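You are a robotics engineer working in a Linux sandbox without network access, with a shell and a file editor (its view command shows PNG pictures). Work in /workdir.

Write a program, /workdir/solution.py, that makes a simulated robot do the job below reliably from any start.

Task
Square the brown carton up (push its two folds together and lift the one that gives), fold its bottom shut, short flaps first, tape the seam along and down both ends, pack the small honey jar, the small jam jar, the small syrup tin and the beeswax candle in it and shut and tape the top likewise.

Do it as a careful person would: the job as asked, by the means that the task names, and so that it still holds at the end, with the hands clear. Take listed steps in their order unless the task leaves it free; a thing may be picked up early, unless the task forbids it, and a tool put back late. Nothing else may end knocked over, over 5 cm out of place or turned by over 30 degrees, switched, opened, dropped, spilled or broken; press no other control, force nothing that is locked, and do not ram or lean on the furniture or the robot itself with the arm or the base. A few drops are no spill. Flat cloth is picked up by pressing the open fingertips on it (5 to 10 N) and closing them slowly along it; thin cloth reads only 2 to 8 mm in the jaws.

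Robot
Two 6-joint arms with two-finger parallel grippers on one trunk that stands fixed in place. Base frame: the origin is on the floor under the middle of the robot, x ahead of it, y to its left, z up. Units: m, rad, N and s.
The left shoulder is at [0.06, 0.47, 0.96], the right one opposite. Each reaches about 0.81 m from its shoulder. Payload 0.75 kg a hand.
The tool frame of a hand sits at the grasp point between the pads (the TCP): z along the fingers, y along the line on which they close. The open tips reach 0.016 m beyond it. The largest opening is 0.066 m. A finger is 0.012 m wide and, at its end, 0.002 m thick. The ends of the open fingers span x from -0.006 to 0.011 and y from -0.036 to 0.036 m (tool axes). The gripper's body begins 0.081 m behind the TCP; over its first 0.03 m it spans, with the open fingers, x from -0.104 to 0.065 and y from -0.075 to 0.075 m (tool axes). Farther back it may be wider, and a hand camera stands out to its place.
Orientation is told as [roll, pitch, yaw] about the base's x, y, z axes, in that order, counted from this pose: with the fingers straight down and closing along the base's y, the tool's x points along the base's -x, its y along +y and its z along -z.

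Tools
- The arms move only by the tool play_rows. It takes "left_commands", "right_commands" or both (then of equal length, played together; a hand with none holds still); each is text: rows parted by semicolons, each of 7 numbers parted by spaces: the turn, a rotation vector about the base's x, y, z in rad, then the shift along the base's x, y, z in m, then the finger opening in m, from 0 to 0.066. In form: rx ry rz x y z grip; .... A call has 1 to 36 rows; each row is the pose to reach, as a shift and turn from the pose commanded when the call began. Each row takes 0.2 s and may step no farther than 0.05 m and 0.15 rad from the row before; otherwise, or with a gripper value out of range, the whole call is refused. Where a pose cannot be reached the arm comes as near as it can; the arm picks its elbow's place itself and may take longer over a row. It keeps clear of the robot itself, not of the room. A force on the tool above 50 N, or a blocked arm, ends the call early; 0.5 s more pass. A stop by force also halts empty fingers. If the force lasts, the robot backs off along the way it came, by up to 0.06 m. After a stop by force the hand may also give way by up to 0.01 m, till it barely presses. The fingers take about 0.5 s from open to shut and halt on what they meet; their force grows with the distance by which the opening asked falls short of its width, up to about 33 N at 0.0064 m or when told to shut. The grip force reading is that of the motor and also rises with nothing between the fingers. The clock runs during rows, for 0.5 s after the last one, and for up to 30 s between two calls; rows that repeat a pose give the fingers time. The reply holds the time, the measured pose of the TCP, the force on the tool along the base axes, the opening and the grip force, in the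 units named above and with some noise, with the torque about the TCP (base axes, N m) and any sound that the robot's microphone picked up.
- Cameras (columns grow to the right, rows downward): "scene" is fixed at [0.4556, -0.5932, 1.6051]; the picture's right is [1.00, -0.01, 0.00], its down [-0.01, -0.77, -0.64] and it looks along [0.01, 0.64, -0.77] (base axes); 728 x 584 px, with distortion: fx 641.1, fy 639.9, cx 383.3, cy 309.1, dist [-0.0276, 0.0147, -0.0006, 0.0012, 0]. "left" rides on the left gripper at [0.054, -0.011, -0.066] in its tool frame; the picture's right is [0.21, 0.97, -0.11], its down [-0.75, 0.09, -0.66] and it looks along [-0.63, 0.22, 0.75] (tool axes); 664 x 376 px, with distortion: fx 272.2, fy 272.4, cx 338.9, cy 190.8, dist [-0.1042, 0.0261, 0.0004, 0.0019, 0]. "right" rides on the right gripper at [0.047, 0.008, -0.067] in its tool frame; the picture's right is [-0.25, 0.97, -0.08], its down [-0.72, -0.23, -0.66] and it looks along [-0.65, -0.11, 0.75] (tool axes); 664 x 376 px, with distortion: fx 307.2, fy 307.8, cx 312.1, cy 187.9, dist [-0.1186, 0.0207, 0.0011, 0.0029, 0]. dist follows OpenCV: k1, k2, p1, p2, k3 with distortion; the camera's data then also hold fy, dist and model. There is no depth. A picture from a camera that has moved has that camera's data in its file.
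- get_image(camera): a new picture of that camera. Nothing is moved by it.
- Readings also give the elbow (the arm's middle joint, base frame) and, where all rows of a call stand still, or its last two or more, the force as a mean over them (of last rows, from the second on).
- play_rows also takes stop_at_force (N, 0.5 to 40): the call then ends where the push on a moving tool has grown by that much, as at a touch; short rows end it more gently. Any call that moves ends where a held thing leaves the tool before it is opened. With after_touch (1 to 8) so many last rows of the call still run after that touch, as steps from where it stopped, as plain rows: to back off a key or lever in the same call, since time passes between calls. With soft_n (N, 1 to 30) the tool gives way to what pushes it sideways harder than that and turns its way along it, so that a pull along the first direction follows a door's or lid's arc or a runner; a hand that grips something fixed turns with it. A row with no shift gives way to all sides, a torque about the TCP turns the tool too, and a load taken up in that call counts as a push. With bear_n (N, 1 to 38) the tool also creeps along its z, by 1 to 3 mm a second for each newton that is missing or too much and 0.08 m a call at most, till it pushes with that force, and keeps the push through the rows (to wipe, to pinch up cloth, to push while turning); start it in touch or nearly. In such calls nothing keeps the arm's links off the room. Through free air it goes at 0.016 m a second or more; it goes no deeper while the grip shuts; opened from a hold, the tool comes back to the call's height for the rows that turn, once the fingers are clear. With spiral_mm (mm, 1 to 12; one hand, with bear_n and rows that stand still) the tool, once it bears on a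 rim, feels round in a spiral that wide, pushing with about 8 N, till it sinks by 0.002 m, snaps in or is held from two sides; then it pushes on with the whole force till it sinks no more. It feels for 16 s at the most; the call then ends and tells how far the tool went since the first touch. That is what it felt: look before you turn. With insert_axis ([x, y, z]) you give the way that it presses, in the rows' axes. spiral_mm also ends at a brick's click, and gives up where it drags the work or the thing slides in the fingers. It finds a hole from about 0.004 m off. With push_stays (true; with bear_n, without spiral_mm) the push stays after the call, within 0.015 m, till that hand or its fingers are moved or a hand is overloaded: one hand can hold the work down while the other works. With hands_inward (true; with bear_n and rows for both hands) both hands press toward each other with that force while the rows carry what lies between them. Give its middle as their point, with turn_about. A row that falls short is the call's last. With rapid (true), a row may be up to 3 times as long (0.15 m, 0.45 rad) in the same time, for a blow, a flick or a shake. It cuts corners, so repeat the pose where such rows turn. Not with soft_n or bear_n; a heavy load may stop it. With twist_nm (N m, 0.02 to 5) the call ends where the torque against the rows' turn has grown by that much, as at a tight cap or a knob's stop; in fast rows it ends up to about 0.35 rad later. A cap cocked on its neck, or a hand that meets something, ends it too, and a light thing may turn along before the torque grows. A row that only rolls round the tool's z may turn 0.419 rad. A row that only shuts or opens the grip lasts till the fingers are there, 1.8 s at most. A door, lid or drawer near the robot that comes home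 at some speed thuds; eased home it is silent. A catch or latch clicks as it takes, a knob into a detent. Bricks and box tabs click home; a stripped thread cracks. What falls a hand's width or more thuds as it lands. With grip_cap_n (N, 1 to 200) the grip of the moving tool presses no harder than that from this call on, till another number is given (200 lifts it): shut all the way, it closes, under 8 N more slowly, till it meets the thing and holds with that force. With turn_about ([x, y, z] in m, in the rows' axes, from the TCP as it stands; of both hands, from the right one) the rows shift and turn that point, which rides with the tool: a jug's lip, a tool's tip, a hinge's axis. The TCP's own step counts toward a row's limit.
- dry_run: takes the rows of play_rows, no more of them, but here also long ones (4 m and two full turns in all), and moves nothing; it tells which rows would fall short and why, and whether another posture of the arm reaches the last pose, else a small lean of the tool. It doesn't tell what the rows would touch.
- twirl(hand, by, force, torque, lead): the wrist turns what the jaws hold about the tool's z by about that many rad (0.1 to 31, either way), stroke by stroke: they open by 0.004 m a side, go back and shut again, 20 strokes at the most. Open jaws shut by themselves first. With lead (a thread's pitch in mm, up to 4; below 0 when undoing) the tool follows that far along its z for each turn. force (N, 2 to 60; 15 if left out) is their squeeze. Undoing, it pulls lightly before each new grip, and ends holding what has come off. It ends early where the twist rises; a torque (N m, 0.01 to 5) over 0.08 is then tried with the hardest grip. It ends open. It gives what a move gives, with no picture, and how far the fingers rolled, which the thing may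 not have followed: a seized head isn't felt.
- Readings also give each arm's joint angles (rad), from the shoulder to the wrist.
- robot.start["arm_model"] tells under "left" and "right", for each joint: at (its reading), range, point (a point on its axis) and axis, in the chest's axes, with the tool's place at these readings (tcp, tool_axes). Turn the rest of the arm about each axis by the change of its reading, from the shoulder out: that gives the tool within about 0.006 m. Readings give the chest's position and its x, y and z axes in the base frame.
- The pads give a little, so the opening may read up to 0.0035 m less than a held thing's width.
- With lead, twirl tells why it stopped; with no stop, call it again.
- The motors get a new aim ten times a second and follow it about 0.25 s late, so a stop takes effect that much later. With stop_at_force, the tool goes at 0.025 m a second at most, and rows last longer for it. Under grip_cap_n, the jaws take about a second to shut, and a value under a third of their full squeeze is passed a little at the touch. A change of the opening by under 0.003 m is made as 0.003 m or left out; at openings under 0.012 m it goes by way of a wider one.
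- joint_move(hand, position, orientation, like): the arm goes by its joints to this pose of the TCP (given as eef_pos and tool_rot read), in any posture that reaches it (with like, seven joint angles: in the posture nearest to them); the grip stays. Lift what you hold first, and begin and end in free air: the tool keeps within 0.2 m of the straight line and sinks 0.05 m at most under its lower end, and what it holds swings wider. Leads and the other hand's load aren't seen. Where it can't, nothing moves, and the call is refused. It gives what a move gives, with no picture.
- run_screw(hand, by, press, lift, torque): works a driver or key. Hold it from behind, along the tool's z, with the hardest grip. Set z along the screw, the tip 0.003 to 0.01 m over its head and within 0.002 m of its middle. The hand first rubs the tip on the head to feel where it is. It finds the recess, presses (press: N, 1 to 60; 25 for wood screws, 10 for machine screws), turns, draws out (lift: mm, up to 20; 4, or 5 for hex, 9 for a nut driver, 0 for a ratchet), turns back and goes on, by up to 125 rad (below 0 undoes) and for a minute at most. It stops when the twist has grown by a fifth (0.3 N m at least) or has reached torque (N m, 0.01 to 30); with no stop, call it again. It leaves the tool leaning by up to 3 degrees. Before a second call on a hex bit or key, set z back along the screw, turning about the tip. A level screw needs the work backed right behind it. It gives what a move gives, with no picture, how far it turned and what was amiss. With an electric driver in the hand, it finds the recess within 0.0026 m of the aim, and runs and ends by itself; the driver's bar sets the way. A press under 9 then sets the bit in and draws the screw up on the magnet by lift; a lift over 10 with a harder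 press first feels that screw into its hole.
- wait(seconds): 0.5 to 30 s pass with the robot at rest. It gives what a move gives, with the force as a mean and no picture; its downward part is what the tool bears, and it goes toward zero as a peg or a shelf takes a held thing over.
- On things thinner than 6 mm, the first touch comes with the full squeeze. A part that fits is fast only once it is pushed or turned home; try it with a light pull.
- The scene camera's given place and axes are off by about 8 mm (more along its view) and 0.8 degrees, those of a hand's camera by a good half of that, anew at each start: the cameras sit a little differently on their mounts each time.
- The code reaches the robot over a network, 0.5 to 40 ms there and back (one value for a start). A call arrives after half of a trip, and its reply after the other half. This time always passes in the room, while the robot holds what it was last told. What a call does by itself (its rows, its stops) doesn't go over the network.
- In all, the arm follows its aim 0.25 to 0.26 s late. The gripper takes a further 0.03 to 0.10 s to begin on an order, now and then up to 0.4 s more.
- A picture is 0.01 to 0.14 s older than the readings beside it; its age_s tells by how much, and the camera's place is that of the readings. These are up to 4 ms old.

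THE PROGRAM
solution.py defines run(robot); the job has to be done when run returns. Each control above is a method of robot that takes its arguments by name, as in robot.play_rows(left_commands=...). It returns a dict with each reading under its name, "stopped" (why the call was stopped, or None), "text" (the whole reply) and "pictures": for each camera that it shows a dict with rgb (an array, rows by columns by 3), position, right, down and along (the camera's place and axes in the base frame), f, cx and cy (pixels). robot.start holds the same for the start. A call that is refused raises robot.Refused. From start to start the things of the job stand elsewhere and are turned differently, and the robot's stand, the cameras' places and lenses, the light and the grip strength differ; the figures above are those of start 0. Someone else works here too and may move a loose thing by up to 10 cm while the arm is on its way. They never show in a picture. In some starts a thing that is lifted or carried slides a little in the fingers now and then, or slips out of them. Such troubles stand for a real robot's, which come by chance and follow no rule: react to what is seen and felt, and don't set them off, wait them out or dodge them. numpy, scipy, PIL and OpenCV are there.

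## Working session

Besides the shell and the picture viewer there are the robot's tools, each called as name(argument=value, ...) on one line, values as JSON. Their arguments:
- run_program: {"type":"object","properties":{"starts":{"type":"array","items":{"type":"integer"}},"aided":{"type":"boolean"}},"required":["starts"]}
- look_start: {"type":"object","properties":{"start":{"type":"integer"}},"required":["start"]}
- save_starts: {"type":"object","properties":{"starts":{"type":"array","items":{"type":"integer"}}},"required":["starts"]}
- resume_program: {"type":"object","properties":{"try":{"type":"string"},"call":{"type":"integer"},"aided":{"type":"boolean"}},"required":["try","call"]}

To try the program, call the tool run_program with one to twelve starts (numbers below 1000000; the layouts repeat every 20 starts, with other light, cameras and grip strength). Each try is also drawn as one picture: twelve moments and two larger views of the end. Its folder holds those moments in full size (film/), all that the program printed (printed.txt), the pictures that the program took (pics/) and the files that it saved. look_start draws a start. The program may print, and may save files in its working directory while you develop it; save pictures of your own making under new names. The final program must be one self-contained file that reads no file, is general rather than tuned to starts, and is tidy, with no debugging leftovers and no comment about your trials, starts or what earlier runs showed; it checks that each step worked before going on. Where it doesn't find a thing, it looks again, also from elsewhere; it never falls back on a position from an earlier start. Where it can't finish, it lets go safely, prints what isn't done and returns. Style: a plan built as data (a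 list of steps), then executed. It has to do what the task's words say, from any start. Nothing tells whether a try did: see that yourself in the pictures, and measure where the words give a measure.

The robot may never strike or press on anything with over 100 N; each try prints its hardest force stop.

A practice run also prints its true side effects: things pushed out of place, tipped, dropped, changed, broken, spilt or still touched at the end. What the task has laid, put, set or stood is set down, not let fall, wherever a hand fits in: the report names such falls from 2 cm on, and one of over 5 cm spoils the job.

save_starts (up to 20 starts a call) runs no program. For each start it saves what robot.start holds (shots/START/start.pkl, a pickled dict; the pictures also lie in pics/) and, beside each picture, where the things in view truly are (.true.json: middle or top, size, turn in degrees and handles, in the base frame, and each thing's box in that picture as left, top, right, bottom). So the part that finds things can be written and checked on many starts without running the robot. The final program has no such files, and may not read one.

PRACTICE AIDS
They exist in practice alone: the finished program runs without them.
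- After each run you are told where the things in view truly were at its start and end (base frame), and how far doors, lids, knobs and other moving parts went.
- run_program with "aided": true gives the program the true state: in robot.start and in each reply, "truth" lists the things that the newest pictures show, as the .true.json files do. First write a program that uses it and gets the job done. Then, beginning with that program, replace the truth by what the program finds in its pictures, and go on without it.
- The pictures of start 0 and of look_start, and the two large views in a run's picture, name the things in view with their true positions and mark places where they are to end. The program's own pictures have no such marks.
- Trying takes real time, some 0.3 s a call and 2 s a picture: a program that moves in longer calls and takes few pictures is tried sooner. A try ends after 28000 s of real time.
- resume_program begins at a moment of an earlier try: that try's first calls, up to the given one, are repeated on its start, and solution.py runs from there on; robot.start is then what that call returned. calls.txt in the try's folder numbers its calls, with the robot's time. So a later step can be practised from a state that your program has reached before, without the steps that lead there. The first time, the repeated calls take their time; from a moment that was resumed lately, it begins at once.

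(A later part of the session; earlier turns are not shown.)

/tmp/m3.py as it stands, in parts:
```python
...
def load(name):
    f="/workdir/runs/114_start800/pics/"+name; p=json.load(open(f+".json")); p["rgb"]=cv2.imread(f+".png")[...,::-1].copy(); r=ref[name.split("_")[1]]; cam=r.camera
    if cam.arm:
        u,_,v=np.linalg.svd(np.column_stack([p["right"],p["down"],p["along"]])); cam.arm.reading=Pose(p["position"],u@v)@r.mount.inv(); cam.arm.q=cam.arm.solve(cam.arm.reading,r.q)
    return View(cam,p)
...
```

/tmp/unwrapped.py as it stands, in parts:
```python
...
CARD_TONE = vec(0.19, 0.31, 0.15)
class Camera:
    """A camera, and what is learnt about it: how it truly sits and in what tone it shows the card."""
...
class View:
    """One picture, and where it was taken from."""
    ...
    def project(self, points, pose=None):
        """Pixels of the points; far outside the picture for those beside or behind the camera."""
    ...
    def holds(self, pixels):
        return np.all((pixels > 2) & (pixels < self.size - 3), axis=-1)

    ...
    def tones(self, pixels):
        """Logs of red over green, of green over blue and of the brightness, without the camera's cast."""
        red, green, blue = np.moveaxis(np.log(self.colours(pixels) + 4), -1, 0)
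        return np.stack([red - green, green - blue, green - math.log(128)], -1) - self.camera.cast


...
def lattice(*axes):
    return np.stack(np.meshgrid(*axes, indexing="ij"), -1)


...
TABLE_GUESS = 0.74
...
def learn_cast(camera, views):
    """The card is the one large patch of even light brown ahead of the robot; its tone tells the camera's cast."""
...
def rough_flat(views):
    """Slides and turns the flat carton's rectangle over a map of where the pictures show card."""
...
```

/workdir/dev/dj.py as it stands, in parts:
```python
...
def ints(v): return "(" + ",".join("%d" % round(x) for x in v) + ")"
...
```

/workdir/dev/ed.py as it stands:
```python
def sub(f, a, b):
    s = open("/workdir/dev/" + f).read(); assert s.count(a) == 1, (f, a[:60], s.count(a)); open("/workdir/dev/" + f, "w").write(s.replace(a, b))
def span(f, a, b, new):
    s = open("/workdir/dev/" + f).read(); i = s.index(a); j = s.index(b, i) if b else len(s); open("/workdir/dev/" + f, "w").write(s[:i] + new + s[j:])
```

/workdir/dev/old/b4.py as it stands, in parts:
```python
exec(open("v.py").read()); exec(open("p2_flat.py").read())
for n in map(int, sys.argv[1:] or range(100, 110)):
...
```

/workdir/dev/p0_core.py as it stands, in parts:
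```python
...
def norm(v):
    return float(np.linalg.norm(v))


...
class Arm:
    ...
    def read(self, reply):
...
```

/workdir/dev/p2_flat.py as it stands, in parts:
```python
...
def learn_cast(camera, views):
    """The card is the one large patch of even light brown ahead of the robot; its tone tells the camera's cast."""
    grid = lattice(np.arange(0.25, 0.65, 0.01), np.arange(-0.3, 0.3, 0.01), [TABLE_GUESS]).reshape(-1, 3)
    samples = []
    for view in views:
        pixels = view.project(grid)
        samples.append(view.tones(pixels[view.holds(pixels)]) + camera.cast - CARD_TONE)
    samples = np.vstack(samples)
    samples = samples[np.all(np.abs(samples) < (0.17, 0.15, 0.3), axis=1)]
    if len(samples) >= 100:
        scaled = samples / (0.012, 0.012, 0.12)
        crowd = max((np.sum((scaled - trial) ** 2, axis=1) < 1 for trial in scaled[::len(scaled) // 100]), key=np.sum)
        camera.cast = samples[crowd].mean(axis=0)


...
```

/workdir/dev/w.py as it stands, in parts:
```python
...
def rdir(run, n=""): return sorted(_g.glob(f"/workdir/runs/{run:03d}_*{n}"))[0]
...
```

View /workdir/my/a.png

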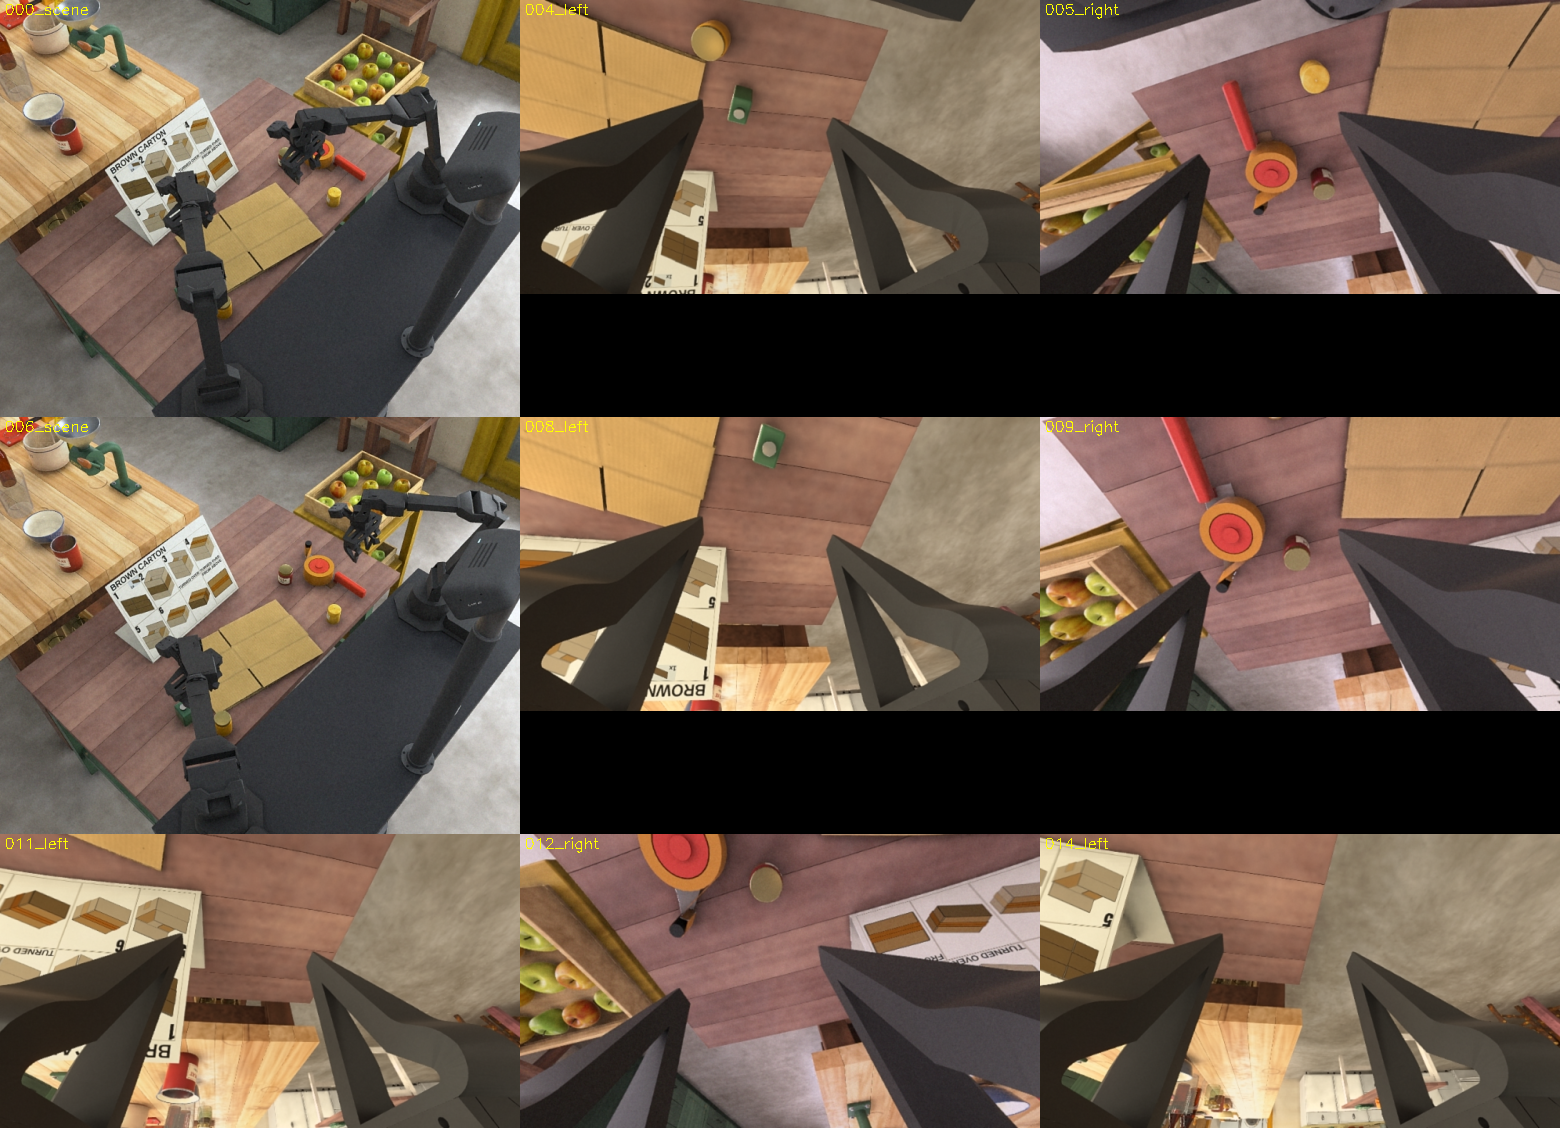

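```bash
cd /workdir/dev; cat ../runs/126_start914/pics/004_left.json; cat > /tmp/c.py <<'EOF'
exec(open("/workdir/dev/w.py").read())
import json
def raw(d, upto=68):
    cams={n:Camera(n) for n in ("left","right","scene")}; V=[]
    for f in sorted(_g.glob(d+"/pics/*.png")):
        b=_o.path.basename(f)[:-4].split("_")
        if not 0<int(b[0])<=upto: continue
        p=json.load(open(f[:-4]+".json"))
        V.append(View(cams[b[1]], dict(p, rgb=cv2.imread(f)[...,::-1].copy())))
    return cams,V
if __name__=="__main__":
    cams,V=raw(rdir(126,"914"))
    for c in cams.values():
        learn_cast(c,[v for v in V if v.camera is c]); print(c.name,c.cast)
        s,p=rough_flat([v for v in V if v.camera is c]); print(s,p)
        P=lattice(np.arange(.38,.48,.01),np.arange(-.05,.1,.01),[.75]).reshape(-1,3)
        for v in V:
            if v.camera is c:
                px=v.project(P); t=v.tones(px[v.holds(px)])+c.cast-CARD_TONE
                if len(t)>40: print("   ",len(t),np.median(t[t[:,2]>-.4],axis=0))
    print(rough_flat(V))
EOF
python3 /tmp/c.py; ls -d ../runs/* | wc -l; du -sh ../runs; ls ../shots 2>/dev/null | wc -l
```

```text
{"position": [0.2064, 0.3148, 1.1155], "right": [-0.1894, 0.979, 0.0758], "down": [0.7626, 0.098, 0.6393], "along": [0.6186, 0.1789, -0.7651], "f": 246.5, "cx": 332.4, "cy": 186.5, "fy": 246.8, "dist": [-0.0865, 0.0262, 0.0, 0.0011, 0], "model": "radial", "age_s": 0.025}left [ 0.149 -0.116 -0.262]
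0.2281451749256322 [ 0.686  0.457  0.74  -1.117]
    160 [0.068 0.231 0.079]
    113 [0.066 0.225 0.155]
    160 [0.069 0.229 0.107]
    160 [0.066 0.224 0.169]
    160 [0.066 0.225 0.191]
    160 [0.066 0.226 0.12 ]
    160 [0.066 0.225 0.129]
    160 [0.066 0.228 0.163]
    160 [0.066 0.23  0.122]
    97 [0.064 0.219 0.177]
right [ 0.074  0.039 -0.025]
0.40024931110317896 [ 0.449  0.1    0.74  -0.349]
    160 [ 0.076  0.041 -0.068]
    88 [0.077 0.037 0.003]
    160 [0.073 0.037 0.031]
    160 [ 0.075  0.04  -0.045]
    160 [ 0.075  0.037 -0.079]
    160 [ 0.073  0.036 -0.021]
    160 [0.073 0.034 0.009]
    160 [ 0.076  0.038 -0.068]
    160 [ 0.074  0.04  -0.01 ]
    105 [0.075 0.039 0.002]
scene [-0.024  0.143  0.081]
0.3143117736251907 [ 0.428  0.103  0.74  -0.209]
    160 [-0.023  0.156  0.071]
    160 [-0.025  0.156  0.071]
    160 [-0.025  0.156  0.075]
(np.float64(0.0926991991321477), array([ 0.443,  0.112,  0.74 , -0.279]))
280
11G	../runs
20
```

```bash
cd /workdir/dev; cat > /tmp/d.py <<'EOF'
exec(open("/tmp/c.py").read().split('if __name__')[0])
import re
seen={}
for d in sorted(_g.glob("/workdir/runs/*_start*")):
    m=re.match(r".*/(\d+)_start(\d+)$",d)
    if not m or int(m[1])<83: continue
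    if _o.path.exists(d+"/pics/006_scene.png") and len(_g.glob(d+"/pics/0[0-6]*.png"))>28: seen[int(m[2])]=d
print(len(seen))
out={}
grid=lattice(np.arange(0.25, 0.65, 0.01), np.arange(-0.3, 0.3, 0.01), [TABLE_GUESS]).reshape(-1, 3)
for s,d in seen.items():
    cams,V=raw(d,66); out[s]={}
    for c in cams.values():
        S=[];G=[]
        for v in V:
            if v.camera is c:
                px=v.project(grid); S.append(v.tones(px[v.holds(px)]))
                if c.name=="scene": g=v.project(lattice(np.arange(-.0,.12,.02),np.arange(-.25,.25,.02),[.835]).reshape(-1,3))
                else: g=None
                if g is not None: G.append(v.tones(g[v.holds(g)]))
        if c.name!="scene":
            st=np.stack([v.smooth for v in V if v.camera is c]); dark=st.max(axis=(0,3))<110
            r,g,b=np.log(st[:,dark]+4).reshape(-1,3).T; G=[np.stack([r-g,g-b,g-math.log(128)],-1)]
        out[s][c.name]=(S,np.median(np.vstack(G),axis=0))
pickle.dump((seen,out),open("/tmp/casts.pkl","wb"))
EOF
time python3 /tmp/d.py; sed -n 1,200p p3_things.py
```

```text
119


# ---------------------------------------------------------------- loose things

def colour_classes(tones):
    redness, yellowness, light = np.moveaxis(tones, -1, 0)
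    return {"red": redness - 0.5 * yellowness > 0.5,
            "yellow": (redness + yellowness + 0.6 * light.clip(0) > 0.95) & (yellowness > redness) & (redness > 0),
            "green": (redness < -0.13) & (yellowness > 0.05),
            "white": greyness(tones) & (light > 0.15)}


def ring(radius, height, x=0.0, y=0.0, count=12):
    angles = np.arange(count) * 2 * np.pi / count
    return np.column_stack([x + radius * np.cos(angles), y + radius * np.sin(angles), np.full(count, height)])


def stroke(start, end, count=8):
    return np.linspace(start, end, count)


class Solid:
    """A box; with a radius, grown by that much round its upright edges."""

    def __init__(self, pose, half, radius=0.0):
        self.pose, self.half, self.radius = pose, np.array(half, float), radius

    def distance(self, points):
        x, y, z = np.moveaxis(np.abs((points - self.pose.p) @ self.pose.R) - self.half, -1, 0)
        return self.corner(self.corner(x, y) - self.radius, z)

    def hides(self, points, eye):
        """Whether the lines from the eye to the points pass through its box."""
        start, ways = self.pose.inv() @ eye, (points - eye) @ self.pose.R + 1e-9
        ends = np.stack([(self.half - start) / ways, (-self.half - start) / ways])
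        enter, leave = ends.min(axis=0).max(axis=-1), ends.max(axis=0).min(axis=-1)
        return (0 < enter) & (enter < leave) & (leave < 1 - 0.003 / np.linalg.norm(ways, axis=-1))

    @staticmethod
    def corner(a, b):
        return np.where((a > 0) & (b > 0), np.hypot(a, b), np.maximum(a, b))


def in_sight(points, eye, solids):
    return ~np.any([solid.hides(points, eye) for solid in solids], axis=0)


class Part:
    """An upright part of a thing: a box of size (length, width), or a cylinder of size (diameter,)."""

    def __init__(self, size, low, high, x=0.0, y=0.0, shows=True):
        self.size, self.low, self.high, self.middle, self.shows = size, low, high, vec(x, y, 0), shows
        if len(size) == 1:
            self.corners = ring(size[0] * 0.503, 0, x, y, 28)
        else:
            ends = self.middle + vec(*size, 0) / 2 * [(1, 1, 0), (-1, 1, 0), (-1, -1, 0), (1, -1, 0), (1, 1, 0)]
            self.corners = np.vstack([stroke(a, b, round(norm(b - a) / 0.006) + 1)[1:] for a, b in zip(ends, ends[1:])])

    def solid(self, frame):
        pose, height = frame @ Pose(self.middle + Z * (self.low + self.high) / 2), self.high - self.low
        if len(self.size) == 1:
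            return Solid(pose, (0, 0, height / 2), self.size[0] / 2)
        return Solid(pose, vec(*self.size, height) / 2)

    def outline(self, eye):
        """Points on the edges that show from the eye, each with the ways along the edge and out from it."""
        along = np.roll(self.corners, -1, axis=0) - self.corners
        middles = self.corners + along / 2
        along /= np.linalg.norm(along, axis=1, keepdims=True)
        out = np.cross(along, Z)
        facing = np.sum((eye - middles) * out, axis=1) > 0
        rows = [np.hstack([middles + Z * self.high, along, out])[facing | (eye[2] > self.high)],
                np.hstack([middles + Z * self.low, along, out])[facing | (eye[2] < self.low)]]
        for i in np.flatnonzero(facing != np.roll(facing, 1)):
            rows += [np.r_[self.corners[i] + Z * z, Z, out[i]] for z in np.arange(self.low + 0.004, self.high - 0.002, 0.006)]
        return np.vstack(rows)


UPRIGHT = Pose()
FINE_CELL = 0.002


class Thing:
    """Something that stands on the table. Probes (colour, weight, points) find it; its parts' edges place it exactly."""

    least_score, is_astray = 0.6, False
    # How it rests, the ways in which it can come to rest after a fall, and those of them that have to be reckoned with.
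    posture, landings, postures = UPRIGHT, (), ()

    def __init__(self, name, probes, parts=(), yaws=range(1), rim=None):
        self.name, self.probes, self.parts, self.yaws, self.rim = name, probes, parts, yaws, rim
        self.place = self.home = None

    @property
    def frame(self):
        return table_frame(self.place) @ self.posture

    @property
    def is_lying(self):
        return bool(self.posture.R[2, 2] < 0.5)

    def solids(self):
        return [] if self.place is None else [part.solid(self.frame) for part in self.parts]


class Leaflet(Thing):
    """The leaning board; its place is the middle of its lower edge."""

    def solids(self):
        if self.place is None:
            return []
        return [Solid(self.frame @ Pose(R=spin(Y, 36)) @ Pose((0.05, 0, 0.165)), (0.05, 0.22, 0.165))]


class Item(Thing):
    """Something to pack. Its first part is its body; the rim is that of the part which shows most from above."""

    weight, vantages = 1.3, [Pose(R=spin(Y, steeper)) @ Pose(Z * -0.08) for steeper in (0, 20, 30, 10)]

    def __init__(self, name, colour, top_weight, parts, yaws=range(1), rim=0):
        probes = [(colour, 0.4, ring(0.018, 0.03)), (colour, top_weight, ring(0.014, 0.062)), (colour, -0.3, ring(0.045, 0.03))]
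        super().__init__(name, probes, parts, yaws, parts[rim])
        size, self.height = parts[0].size, parts[-1].high
        self.is_round, self.least_score = len(size) == 1, 0.48 if top_weight < 0 else 0.66
        self.balls = vec(*((side * (size[0] - size[-1]) * 0.6, 0, z, size[-1] / 2)
                           for side in (-1, 1) for z in (size[-1] / 2, self.height - size[-1] / 2)))
        if not self.is_round:
            self.landings = [UPRIGHT] + [Pose((-parts[0].high / 2, 0, side / 2), spin(Y, 90) @ spin(Z, turn)) for side, turn in zip(size, (0, 90))]
            self.patch = Thing(name, [(colour, 1.0, ring(0.014, 0.03)), (colour, -1.0, ring(0.06, 0.03)),
                                      ("white", 0.8, ring(0.014, 0.03)), ("white", -0.8, ring(0.06, 0.03))])

    def grips(self):
        """Ways to hold it: the fingertips' pose in its frame, its width there, and a cost."""
        tips, tilts = (TIP + Z * -0.007, (42, 54, 66, 90, 110, 130)) if self.is_lying else (TIP, (5, 15, 22, 30, 42, 54, 66))
        grips = [(Pose(Z * (self.rim.high - 0.01), aim(turn, tilt, roll)) @ tips, self.parts[0].size[0 if turn % 180 else -1],
                  abs(tilt - 15) / 100 + roll / 1000 + 0.1 * (turn % 180 and not self.is_round))
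                 for turn in range(0, 360, 15 if self.is_round else 90) for tilt in tilts for roll in (0, 180)]
        return [grip for grip in grips if suits_table(self.posture @ grip[0])]


class Gun(Thing):
    """The tape gun; x runs from the handle to the nose, z is up as it lies."""

    weight, vantages = 4.4, [Pose((tilt / 700, 0, -0.08), spin(Y, tilt)) for tilt in (28, 21, 14, 0)]
    is_round = False
    handle, roller, plate = vec(-0.05, -0.0168, 0.029), vec(0.1415, -0.0505, 0.029), vec(0.1, -0.03, 0)
    balls = vec(*((x, -0.0168, 0.029, 0.018) for x in np.linspace(-0.14, -0.04, 5)), *np.c_[ring(0.027, 0.029, 0.037, 0.0095, 6), [0.03] * 6],
                (0.105, -0.03, 0.029, 0.029), (0.1415, -0.0505, 0.015, 0.014), (0.1415, -0.0505, 0.042, 0.014))

    def __init__(self):
        super().__init__(
            "tape gun",
            [("red", 0.35, ring(0.026, 0.055, 0.037, 0.0095)), ("yellow", 0.3, ring(0.045, 0.055, 0.037, 0.0095)),
             ("red", 0.35, stroke((-0.145, -0.0168, 0.03), (-0.04, -0.0168, 0.03)))],
            [Part((0.12, 0.022), 0.013, 0.045, -0.0935, -0.0168), Part((0.106,), 0.005, 0.053, 0.037, 0.0095),
             Part((0.073,), 0.053, 0.054, 0.037, 0.0095), Part((0.075, 0.07), 0, 0.056, 0.116, -0.03, shows=False)],
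            range(0, 360, 5))

    def grips(self):
        """Jaws that stand askew turn it as they shut, which is the less welcome once it has been used."""
        return [(Pose(self.handle, aim(turn, 0, 180)) @ TIP, 0.022, abs(turn) / (5 if self.home else 20)) for turn in (0, 6, -6, 11, -11)]

    def rolling(self, y, z, lean):
        """Its frame, nose down, when the roller's axis is at (y, z) and the handle leads along y by the lean."""
        return Pose((0, y, z), spin(-X, lean) @ np.column_stack([-Z, -Y, -X])) @ Pose(-self.roller)

    def sagged(self, degrees):
        return Pose(self.handle, spin(Y, degrees)) @ Pose(-self.handle)


def make_things():
    honey = Item("honey jar", "yellow", -0.3, [Part((0.052,), 0.001, 0.054), Part((0.049,), 0.060, 0.068)], rim=1)
    jam = Item("jam jar", "red", -0.3, [Part((0.052,), 0.001, 0.048), Part((0.049,), 0.054, 0.062)], rim=1)
    tin = Item("syrup tin", "green", 0.2, [Part((0.052, 0.036), 0.001, 0.062), Part((0.02,), 0.066, 0.071)], range(0, 180, 10))
    candle = Item("candle", "yellow", 0.2, [Part((0.0448,), 0.001, 0.055)])
    leaflet = Leaflet("leaflet", [("white", 1.0, stroke((0.015, -0.2, 0.01), (0.015, 0.2, 0.01), 40)),
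                                  ("white", -1.0, stroke((-0.012, -0.2, 0.0), (-0.012, 0.2, 0.0), 40)),
                                  ("white", -0.3, stroke((0.01, -0.225, 0.01), (0.01, 0.225, 0.01), 2))], yaws=range(-60, 61, 3))
    return (honey, jam, tin, candle), Gun(), leaflet


class Votes:
    """Maps of the table that tell, for a height over it, what the views agree on there."""

    CELL = 0.003

    def __init__(self, views, level, screens=(), low=(0.14, -0.78), high=(0.92, 0.78)):
        self.views, self.screens, self.maps = views, list(screens), {}
        self.grid = lattice(*(np.arange(a, b, self.CELL) for a, b in zip(low, high)), [level])[:, :, 0]
        self.open = [in_sight(self.grid + Z * 0.045, view.pose.p, screens) for view in views]

    def layer(self, height):
        """The share of each colour, and under "edge" the way that edges run, as a complex number of twice their angle."""
        if height not in self.maps:
            sums, seen = {}, 0
            for view, is_open in zip(self.views, self.open):
                pixels = view.project((self.grid + Z * height).astype(np.float32))
                (ux, vx), (uy, vy) = (np.moveaxis(np.gradient(pixels, axis=axis), -1, 0) for axis in (0, 1))
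                weight = np.sqrt(np.abs(ux * vy - uy * vx)).clip(0, 2) / 2 * view.shows(pixels) * is_open
                colours = contrasts(view.colours(pixels))
real	1m32.556s
user	1m21.954s
sys	0m2.210s
```

```bash
cd /workdir/dev; cat > /tmp/e.py <<'EOF'
exec(open("/workdir/dev/w.py").read())
seen,out=pickle.load(open("/tmp/casts.pkl","rb"))
def clusters(S,n=4):
    S=np.vstack(S); S=S[S[:,2]>-0.7]; N=len(S); res=[]
    for _ in range(n):
        sc=S/(0.012,0.012,0.12)
        if len(sc)<100: break
        crowd=max((np.sum((sc-t)**2,axis=1)<1 for t in sc[::len(sc)//100]),key=np.sum)
        m=S[crowd].mean(axis=0); res.append((crowd.sum()/N,m)); S=S[np.sum(((S-m)/(0.06,0.06,0.5))**2,axis=1)>1]
    return res
rows={n:[] for n in ("left","right","scene")}
for s,o in out.items():
    for n,(S,g) in o.items():
        C=clusters(S); big=[c for c in C if c[0]>C[0][0]/4]; card=max(big,key=lambda c:c[1][1]); rest=[c for c in C if c is not card]
        other=max(rest,key=lambda c:c[0]); yel=[c[0] for c in rest if c[1][1]>card[1][1]]
        rows[n].append(np.r_[s,card[0],card[1]-CARD_TONE,other[0],other[1]-card[1],g[:2],card[1][:2]-g[:2],max(yel,default=0)])
for n,R in rows.items():
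    R=np.array(R); print(n," share cast(3) othershare otherdiff(3) grey(2) card-grey(2) yellower")
    for q in (0,5,50,95,100): print("  ",q,np.percentile(R[:,1:],q,axis=0))
    print("   sd",R[:,1:].std(axis=0))
    print("   extreme", [(int(r[0]),ints(r[2:5]*100)) for r in R if abs(r[3])>.11 or abs(r[2])>.12])
pickle.dump(rows,open("/tmp/rows.pkl","wb"))
EOF
python3 /tmp/e.py; sed -n 200,372p p3_things.py
```

```text
left  share cast(3) othershare otherdiff(3) grey(2) card-grey(2) yellower
   0 [ 0.092 -0.132 -0.129 -0.402  0.018 -0.251 -0.418 -0.701 -0.109 -0.109  0.128  0.233  0.   ]
   5 [ 0.216 -0.072 -0.083 -0.064  0.022 -0.161 -0.316 -0.63  -0.054 -0.061  0.136  0.257  0.   ]
   50 [ 0.315  0.003  0.013  0.078  0.038  0.066 -0.085 -0.443  0.024 -0.     0.171  0.316  0.   ]
   95 [0.398 0.087 0.111 0.219 0.083 0.174 0.141 0.393 0.092 0.089 0.202 0.365 0.043]
   100 [0.508 0.133 0.229 0.289 0.35  0.225 0.258 0.577 0.132 0.137 0.224 0.403 0.073]
   sd [0.062 0.051 0.059 0.1   0.048 0.095 0.137 0.277 0.046 0.047 0.02  0.035 0.018]
   extreme [(125, '(5,13,4)'), (310, '(1,14,15)'), (317, '(-13,7,7)'), (717, '(13,-1,10)'), (807, '(-2,-13,0)'), (851, '(-8,12,-24)'), (867, '(4,12,22)'), (904, '(0,11,5)'), (910, '(-6,11,11)'), (914, '(7,23,14)')]
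right  share cast(3) othershare otherdiff(3) grey(2) card-grey(2) yellower
   0 [ 0.077 -0.139 -0.109 -0.597  0.016 -0.227 -0.401 -0.68  -0.094 -0.108  0.119  0.231  0.   ]
   5 [ 0.215 -0.082 -0.08  -0.125  0.024 -0.043 -0.28  -0.616 -0.058 -0.067  0.134  0.256  0.   ]
   50 [ 0.307 -0.002  0.015  0.012  0.05   0.067 -0.071 -0.452  0.026  0.008  0.165  0.302  0.   ]
   95 [ 0.391  0.079  0.112  0.15   0.086  0.176  0.166 -0.227  0.105  0.106  0.195  0.37   0.051]
   100 [0.428 0.112 0.159 0.286 0.345 0.22  0.265 0.563 0.12  0.153 0.213 0.428 0.092]
   sd [0.058 0.052 0.058 0.099 0.038 0.076 0.136 0.176 0.048 0.051 0.019 0.036 0.02 ]
   extreme [(309, '(-5,12,17)'), (405, '(1,16,7)'), (516, '(-6,11,-15)'), (518, '(5,14,-6)'), (600, '(-1,13,0)'), (709, '(1,12,23)'), (824, '(-14,3,6)'), (883, '(0,13,-2)')]
scene  share cast(3) othershare otherdiff(3) grey(2) card-grey(2) yellower
   0 [ 0.04  -0.138 -0.134 -0.634  0.033 -0.233 -0.491 -0.865 -0.114 -0.151  0.135  0.272  0.   ]
   5 [ 0.082 -0.098 -0.075 -0.344  0.039 -0.197 -0.358 -0.817 -0.093 -0.124  0.158  0.298  0.   ]
   50 [ 0.294  0.003  0.024  0.049  0.07   0.001 -0.139 -0.433 -0.004 -0.037  0.198  0.363  0.   ]
   95 [0.389 0.095 0.125 0.203 0.269 0.158 0.173 0.465 0.072 0.035 0.243 0.456 0.054]
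   100 [0.426 0.153 0.238 0.294 0.363 0.222 0.303 0.607 0.101 0.044 0.284 0.542 0.092]
   sd [0.094 0.057 0.062 0.158 0.066 0.124 0.162 0.386 0.05  0.045 0.026 0.049 0.02 ]
   extreme [(120, '(4,-13,0)'), (201, '(-2,15,4)'), (212, '(3,14,5)'), (319, '(7,14,0)'), (405, '(15,-2,-8)'), (802, '(-1,24,-33)'), (803, '(-2,15,-2)'), (807, '(14,-9,-3)'), (843, '(-14,-1,9)'), (851, '(-12,-7,-16)'), (730, '(2,12,-37)'), (883, '(-7,12,3)'), (910, '(-9,12,1)'), (914, '(-2,16,7)')]
                colours = contrasts(view.colours(pixels))
                slope = np.gradient(colours, axis=0) + 1j * np.gradient(colours, axis=1)
                found = dict(colour_classes(view.tones(pixels)),
                             edge=np.sum(slope ** 2, axis=2) / (np.sum(np.abs(slope) ** 2, axis=2) + 0.01))
                sums = {name: sums.get(name, 0) + weight * value for name, value in found.items()}
                seen = seen + weight
            self.maps[height] = {name: np.pad(value / np.maximum(seen, 0.5 + len(self.views) / 10), 80) for name, value in sums.items()}
        return self.maps[height]

    def clear_of(self, solids, margin):
        return np.all([solid.distance(self.grid + Z * 0.03) > margin for solid in solids], axis=0)

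    def gather(self, name, points, factors):
        votes, (rows, columns) = self.layer(points[0, 2])[name], self.grid.shape[:2]
        shifts = np.round(points[:, :2] / self.CELL).astype(int) + 80
        return sum(votes[i:i + rows, j:j + columns] * factor for (i, j), factor in zip(shifts, factors)).real / len(points)

    def scores(self, thing):
        """For each cell, how well the thing fits there, and at which yaw."""
        if thing not in self.maps:
            best, yaws = np.full(self.grid.shape[:2], -1.0), np.zeros(self.grid.shape[:2])
            for yaw in thing.yaws:
                turn = spin(Z, yaw).T
                score = sum(self.gather(colour, points @ turn, itertools.repeat(weight)) for colour, weight, points in thing.probes)
                if thing.rim:
                    points, _, out = np.hsplit(thing.rim.outline(Z)[:len(thing.rim.corners)], 3)
                    score = score + self.gather("edge", points @ turn, (out @ turn @ (1, -1j, 0)) ** 2)
                yaws[score > best] = rad(yaw)
                best = np.maximum(best, score)
            self.maps[thing] = best, yaws
        return self.maps[thing]

    def search(self, thing, allowed=True):
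        scores, yaws = self.scores(thing)
        scores = np.where(allowed, scores, -1)
        cell = np.unravel_index(scores.argmax(), scores.shape)
        return scores[cell], np.r_[self.grid[cell], yaws[cell]]

    def views_of(self, place):
        """The views that show the place largest."""
        views = [view for view in self.views if view.holds(view.project(place[:3] + Z * 0.03))]
        return sorted(views, key=lambda view: norm(view.pose.p - place[:3]) / view.focus[0])[:8]


def contrasts(colours):
    """Colours on a scale on which a change of hue counts for more than one of brightness."""
    roots = np.sqrt(colours)
    return roots - 0.6 * roots.mean(axis=-1, keepdims=True)


def strongest_edges(view, points, along, out, reach):
    """For each edge point: the sharpest change of colour across it within reach, the step across, and the change."""
    pixels, normals = across(view, points, along, out)
    span = reach * view.focus[0] / np.linalg.norm(points - view.pose.p, axis=1) + 2
    offsets = np.arange(-math.ceil(span.max()) - 1, math.ceil(span.max()) + 1.1, 0.5)
    colours = contrasts(view.colours(pixels[:, None] + offsets[:, None] * normals[:, None]))
    change = np.linalg.norm(colours[:, 4:] - colours[:, :-4], axis=2)
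    offsets = offsets[2:-2]
    best = (change * np.exp(-0.5 * (offsets / span[:, None]) ** 2) * (np.abs(offsets) <= span[:, None])).argmax(axis=1)
    found = pixels + offsets[best, None] * normals
    return found, normals, span, change[np.arange(len(best)), best] * view.shows(pixels) * view.shows(found)


def thing_edges(view, thing, frame, reach):
    rows = np.vstack([part.outline(frame.inv() @ view.pose.p) for part in thing.parts if part.shows])
    points, along, out = np.hsplit(rows, 3)
    found, normals, span, change = strongest_edges(view, frame @ points, along @ frame.R.T, out @ frame.R.T, reach)
    good = change > 0.5
    return points[good], found[good], (normals / (1 + span / 2)[:, None])[good]


def refine(thing, views, place, reaches):
    """Fits the place to the thing's edges."""
    def misses():
        frame = table_frame(place) @ thing.posture
        return np.concatenate([np.sum((view.project(frame @ points, pose) - found) * weights, axis=1)
                               for view, pose, (points, found, weights) in zip(views, poses, edges)])

    poses, expected = [view.pose for view in views], place.copy()
    for reach in reaches:
        edges = [thing_edges(view, thing, table_frame(place) @ thing.posture, reach) for view in views]
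        adjust([(place, expected, vec(0.02, 0.02, 0.0005, 0.5 if len(thing.yaws) > 1 or thing.is_lying else 1e-4))], misses)


def shadow(thing, frame, eye):
    """The cells round the origin on which the thing at this frame throws its shadow from the eye."""
    cells = np.zeros((81, 81), np.float32)
    for part in thing.parts:
        rays = frame @ np.vstack([part.corners + Z * part.low, part.corners + Z * part.high]) - eye
        corners = (eye - rays * eye[2] / rays[:, 2:])[:, 1::-1] / FINE_CELL + 40.5
        cv2.fillConvexPoly(cells, cv2.convexHull(corners.astype(np.int32)), 1)
    return cells


def search_postures(item, votes, allowed):
    """Tries the item's postures at all yaws round the best patch of its colours, against what looks colder than the table.

    Returns the share of its shape that does so at best, and that place and posture.
    """
    share, spot = votes.search(item.patch, allowed); note_patch(share)
    middle, sights, best = spot[:3] + Z * 0.025, [], (0, 0, spot, UPRIGHT)
    cells = lattice(*[np.arange(-55, 56) * FINE_CELL] * 2, [0])[:, :, 0]
    for view in votes.views_of(spot):
        pixels, eye = view.project(middle + cells), view.pose.p
        seen = view.holds(pixels) & view.shows(pixels) & in_sight(2 * (middle + cells) - eye, eye, votes.screens)
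        if share > 0.25 and seen[55, 55]:
            tones = view.tones(pixels)
            warmth = tones @ (1, 0.25, 0)
            is_cold = (warmth < 0.55 * np.percentile(warmth[seen], 65)) | greyness(tones)
            sights.append((eye - middle, np.float32([seen & is_cold, seen]))); note_mask(sights)
    for posture, yaw in itertools.product(item.postures, range(0, 360, 10)) if sights else ():
        frame = Pose(Z * -0.025, spin(Z, yaw)) @ posture
        filled, area = np.sum([[cv2.matchTemplate(mask, shadow(item, frame, eye), cv2.TM_CCORR) for mask in masks] for eye, masks in sights], axis=0)
        cell = np.unravel_index(np.argmax(filled - area / 2), area.shape)
        found = filled[cell] - area[cell] / 2, filled[cell] / max(area[cell], 400), np.r_[spot[:3] + cells[40:, 40:][cell], rad(yaw)], posture; note_found(found)
        best = max(best, found, key=lambda result: result[0])
    return best[1:]


def locate(thing, votes, allowed=True):
    """Finds the thing in the votes' views; tells whether it is there."""
    score, place, posture = search_postures(thing, votes, allowed) if thing.postures else (*votes.search(thing, allowed), UPRIGHT); note_score(thing, score)
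    if score >= thing.least_score:
        thing.place, thing.posture = place, posture
        if thing.parts:
            refine(thing, votes.views_of(place), place, (0.004, 0.002, 0.001))
    return score >= thing.least_score


def bare_table(votes, flat):
    """Where the views agree on bare table top, in the tone that it has round the flat carton, or on card."""
    rim = flat @ (ring(1, 0, count=60) * (0.2, 0.28, 0) - Y * 0.085)
    samples = np.vstack([view.tones(pixels[view.holds(pixels)]) for view in votes.views for pixels in [view.project(rim)]])
    wood = np.median(samples[~greyness(samples)], axis=0)
    bare, seen = 0, 0
    for view in votes.views:
        pixels = view.project(votes.grid)
        tones = view.tones(pixels)
        other = np.any(list(colour_classes(tones).values()), axis=0) | greyness(tones)
        strength = tones[..., :2] @ wood[:2] / (wood[:2] @ wood[:2])
        alike = ((np.linalg.norm(tones[..., :2] - strength[..., None] * wood[:2], axis=-1) < 0.05)
                 & (strength > 0.55) & (strength < 1.35) & (np.abs(tones[..., 2] - wood[2]) < 0.55))
        alike |= cardness(tones) > 0.5
        bare = bare + (view.shows(pixels) & alike)
        seen = seen + (view.shows(pixels) & (alike | ~other))
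    return (bare >= 3) & (bare > 0.6 * seen)


def best_run(values):
    """First and last index of the stretch with the greatest sum."""
    sums = np.r_[0, np.cumsum(values)]
    end = np.argmax(sums - np.minimum.accumulate(sums))
    return np.argmin(sums[:end + 1]), end - 1


def find_table(votes, flat):
    """The table as the rectangle that holds most bare top and least else, and the spots on it that are surely table."""
    bare = bare_table(votes, flat)
    gains, points = np.where(bare[::2, ::2], 1.0, -0.7).ravel(), votes.grid[::2, ::2].reshape(-1, 3) - flat.p
    best = (0, None)
    for yaw in range(-44, 45):
        cells = np.round((points @ spin(Z, yaw))[:, :2] / 0.01).astype(int) + 150
        limits = np.array([(140, 160), (130, 160)])
        for axis in (1, 0, 1, 0):
            band = (cells[:, 1 - axis] >= limits[1 - axis, 0]) & (cells[:, 1 - axis] <= limits[1 - axis, 1])
            profile = np.bincount(cells[band, axis], gains[band])
            limits[axis] = best_run(profile - 1e-6)
        gain = profile[limits[0, 0]:limits[0, 1] + 1].sum()
        if gain > best[0]:
            middle = flat.p + spin(Z, yaw) @ vec(*(limits.mean(axis=1) - 150) * 0.01, -0.4)
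            best = (gain, Solid(Pose(middle, spin(Z, yaw)), (*(np.ptp(limits, axis=1) + 1) * 0.005, 0.4)))
    sure = (cv2.blur(bare.astype(float), (31, 31)) > 0.7) & (best[1].distance(votes.grid - Z * 0.1) < -0.055)
    return best[1], votes.grid[::5, ::5][sure[::5, ::5]]
```

```bash
cd /workdir/dev; cat > /tmp/ed1.py <<'EOF'
from ed import *
sub("p2_flat.py","""    samples = samples[np.all(np.abs(samples) < (0.17, 0.15, 0.3), axis=1)]
    if len(samples) >= 100:
        scaled = samples / (0.012, 0.012, 0.12)
        crowd = max((np.sum((scaled - trial) ** 2, axis=1) < 1 for trial in scaled[::len(scaled) // 100]), key=np.sum)
        camera.cast = samples[crowd].mean(axis=0)
""","""    if len(samples) >= 300:
        likelihoods = np.exp(-0.5 * np.sum((samples / (0.12, 0.14, 0.25)) ** 2, axis=1))
        scaled = samples / (0.012, 0.012, 0.12)
        crowd = max((np.sum((scaled - trial) ** 2, axis=1) < 1 for trial in scaled[::len(scaled) // 300]), key=likelihoods.dot)
        camera.cast = samples[crowd].mean(axis=0)
""")
EOF
PYTHONPATH=. python3 /tmp/ed1.py; cat > /tmp/e2.py <<'EOF'
exec(open("/workdir/dev/w.py").read())
seen,out=pickle.load(open("/tmp/casts.pkl","rb"))
def old(S):
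    samples=np.vstack(S)-CARD_TONE
    samples = samples[np.all(np.abs(samples) < (0.17, 0.15, 0.3), axis=1)]
    if len(samples)<100: return np.zeros(3)
    scaled = samples / (0.012, 0.012, 0.12)
    crowd = max((np.sum((scaled - trial) ** 2, axis=1) < 1 for trial in scaled[::len(scaled) // 100]), key=np.sum)
    return samples[crowd].mean(axis=0)
def new(S,shift=0):
    samples=np.vstack(S)-CARD_TONE+shift
    if len(samples)<300: return np.zeros(3)+9
    likelihoods = np.exp(-0.5 * np.sum((samples / (0.12, 0.14, 0.25)) ** 2, axis=1))
    scaled = samples / (0.012, 0.012, 0.12)
    crowd = max((np.sum((scaled - trial) ** 2, axis=1) < 1 for trial in scaled[::len(scaled) // 300]), key=likelihoods.dot)
    return samples[crowd].mean(axis=0)-shift
rng=np.random.default_rng(0); bad={}
for s,o in out.items():
    for n,(S,g) in o.items():
        a,b,c=old(S),new(S),new(S[:7])
        if norm((a-b)[:2])>0.012 or abs(a[2]-b[2])>0.08: print(s,n,"old",ints(a*100),"new",ints(b*100))
        if norm((c-b)[:2])>0.04: print(s,n,"high",ints(c*100),"new",ints(b*100),sum(map(len,S[:7])))
        ang=rng.uniform(0,6.3); sh=np.r_[0.22*math.cos(ang),0.24*math.sin(ang),b[2]]-b
        bad.setdefault(n,[]).append(norm((new(S,sh)-b)[:2])>0.03)
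print({n:sum(v) for n,v in bad.items()})
EOF
time python3 /tmp/e2.py; grep -n "def clear_hands" -A48 p7_job.py; grep -n "def return_gun" -B2 -A22 p7_job.py
```

```text
311 left high (-8,-1,-19) new (-2,-4,11) 3328
405 right old (0,15,7) new (1,16,4)
851 scene old (-9,-11,25) new (-12,-6,-14)
914 left old (15,-12,-26) new (7,23,14)
914 scene old (-2,14,8) new (-2,16,7)
{'left': 0, 'right': 0, 'scene': 1}
682:    def clear_hands(self):
683-        """Sets down what the hands hold, looks for what they have lost and brings them to rest."""
684-        lost = {arm: self.held[arm] for arm in self.emptied()}
685-        for arm, (thing, held, _) in lost.items():
686-            thing.place = np.r_[(arm.pose @ held).p[:2], self.level, 0]
687-            self.empty(arm)
688-        for arm in self.arms:
689-            with contextlib.suppress(Trouble):
690-                self.back_off(arm)
691-            if arm is self.right:
692-                self.return_gun()
693-            if arm in self.held:
694-                self.set_down(arm, self.held[arm][0].home)
695-            if arm in lost:
696-                thing = lost[arm][0]
697-                self.seek(thing, arm, has_fallen=True)
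698-                thing.is_astray = apart(thing.frame, thing.home) > 0.035
699-            self.travel(arm, mirrored(arm, *REST), OPEN)
387-        self.swing(right, right.place(GUN_READY), GUN_READY)
388-
389:    def return_gun(self):
390-        right = self.right
391-        if right.q[4] < 0:
392-            self.travel(right, right.place(GUN_READY))
393-            self.swing(right, right.place(GUN_UP), GUN_UP)
394-        if self.gun.place is None:
395-            self.shift_gun(0)
396-            self.travel(right, self.hoisted(self.gun.home @ self.held[right][1].inv())); self.gunsay("hoisted %.4f" % (right.width - self.held[right][2]), Pose())
397-            self.put(right, self.gun.home)
398-            self.release(right)
399-
400-    def hoisted(self, pose):
401-        """The hand's pose so high over this one that the gun's nose is free however it sags; from now on the arm allows for that."""
402-        right, held = self.right, self.held[self.right][1]
403-        right.bulk = np.vstack([carried(self.gun.balls, held @ self.gun.sagged(angle)) for angle in (0, 22, 45)])
404-        return pose + (Z * 0.17 + (right.shoulder - pose.p) * (0.065, 0.065, 0))
405-
406-    def straighten_gun(self, top):
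407-        """The heavy gun sags in the jaws when it is lifted; now that it hangs, a left fingertip pushes it back by its side plate."""
408-        left, right = self.arms
409-        self.travel(right, self.gun_at(top, 0.03, 0.09, 20))
410-        held = self.held[right][1]
411-
real	1m17.287s
user	2m27.672s
sys	0m0.231s
```

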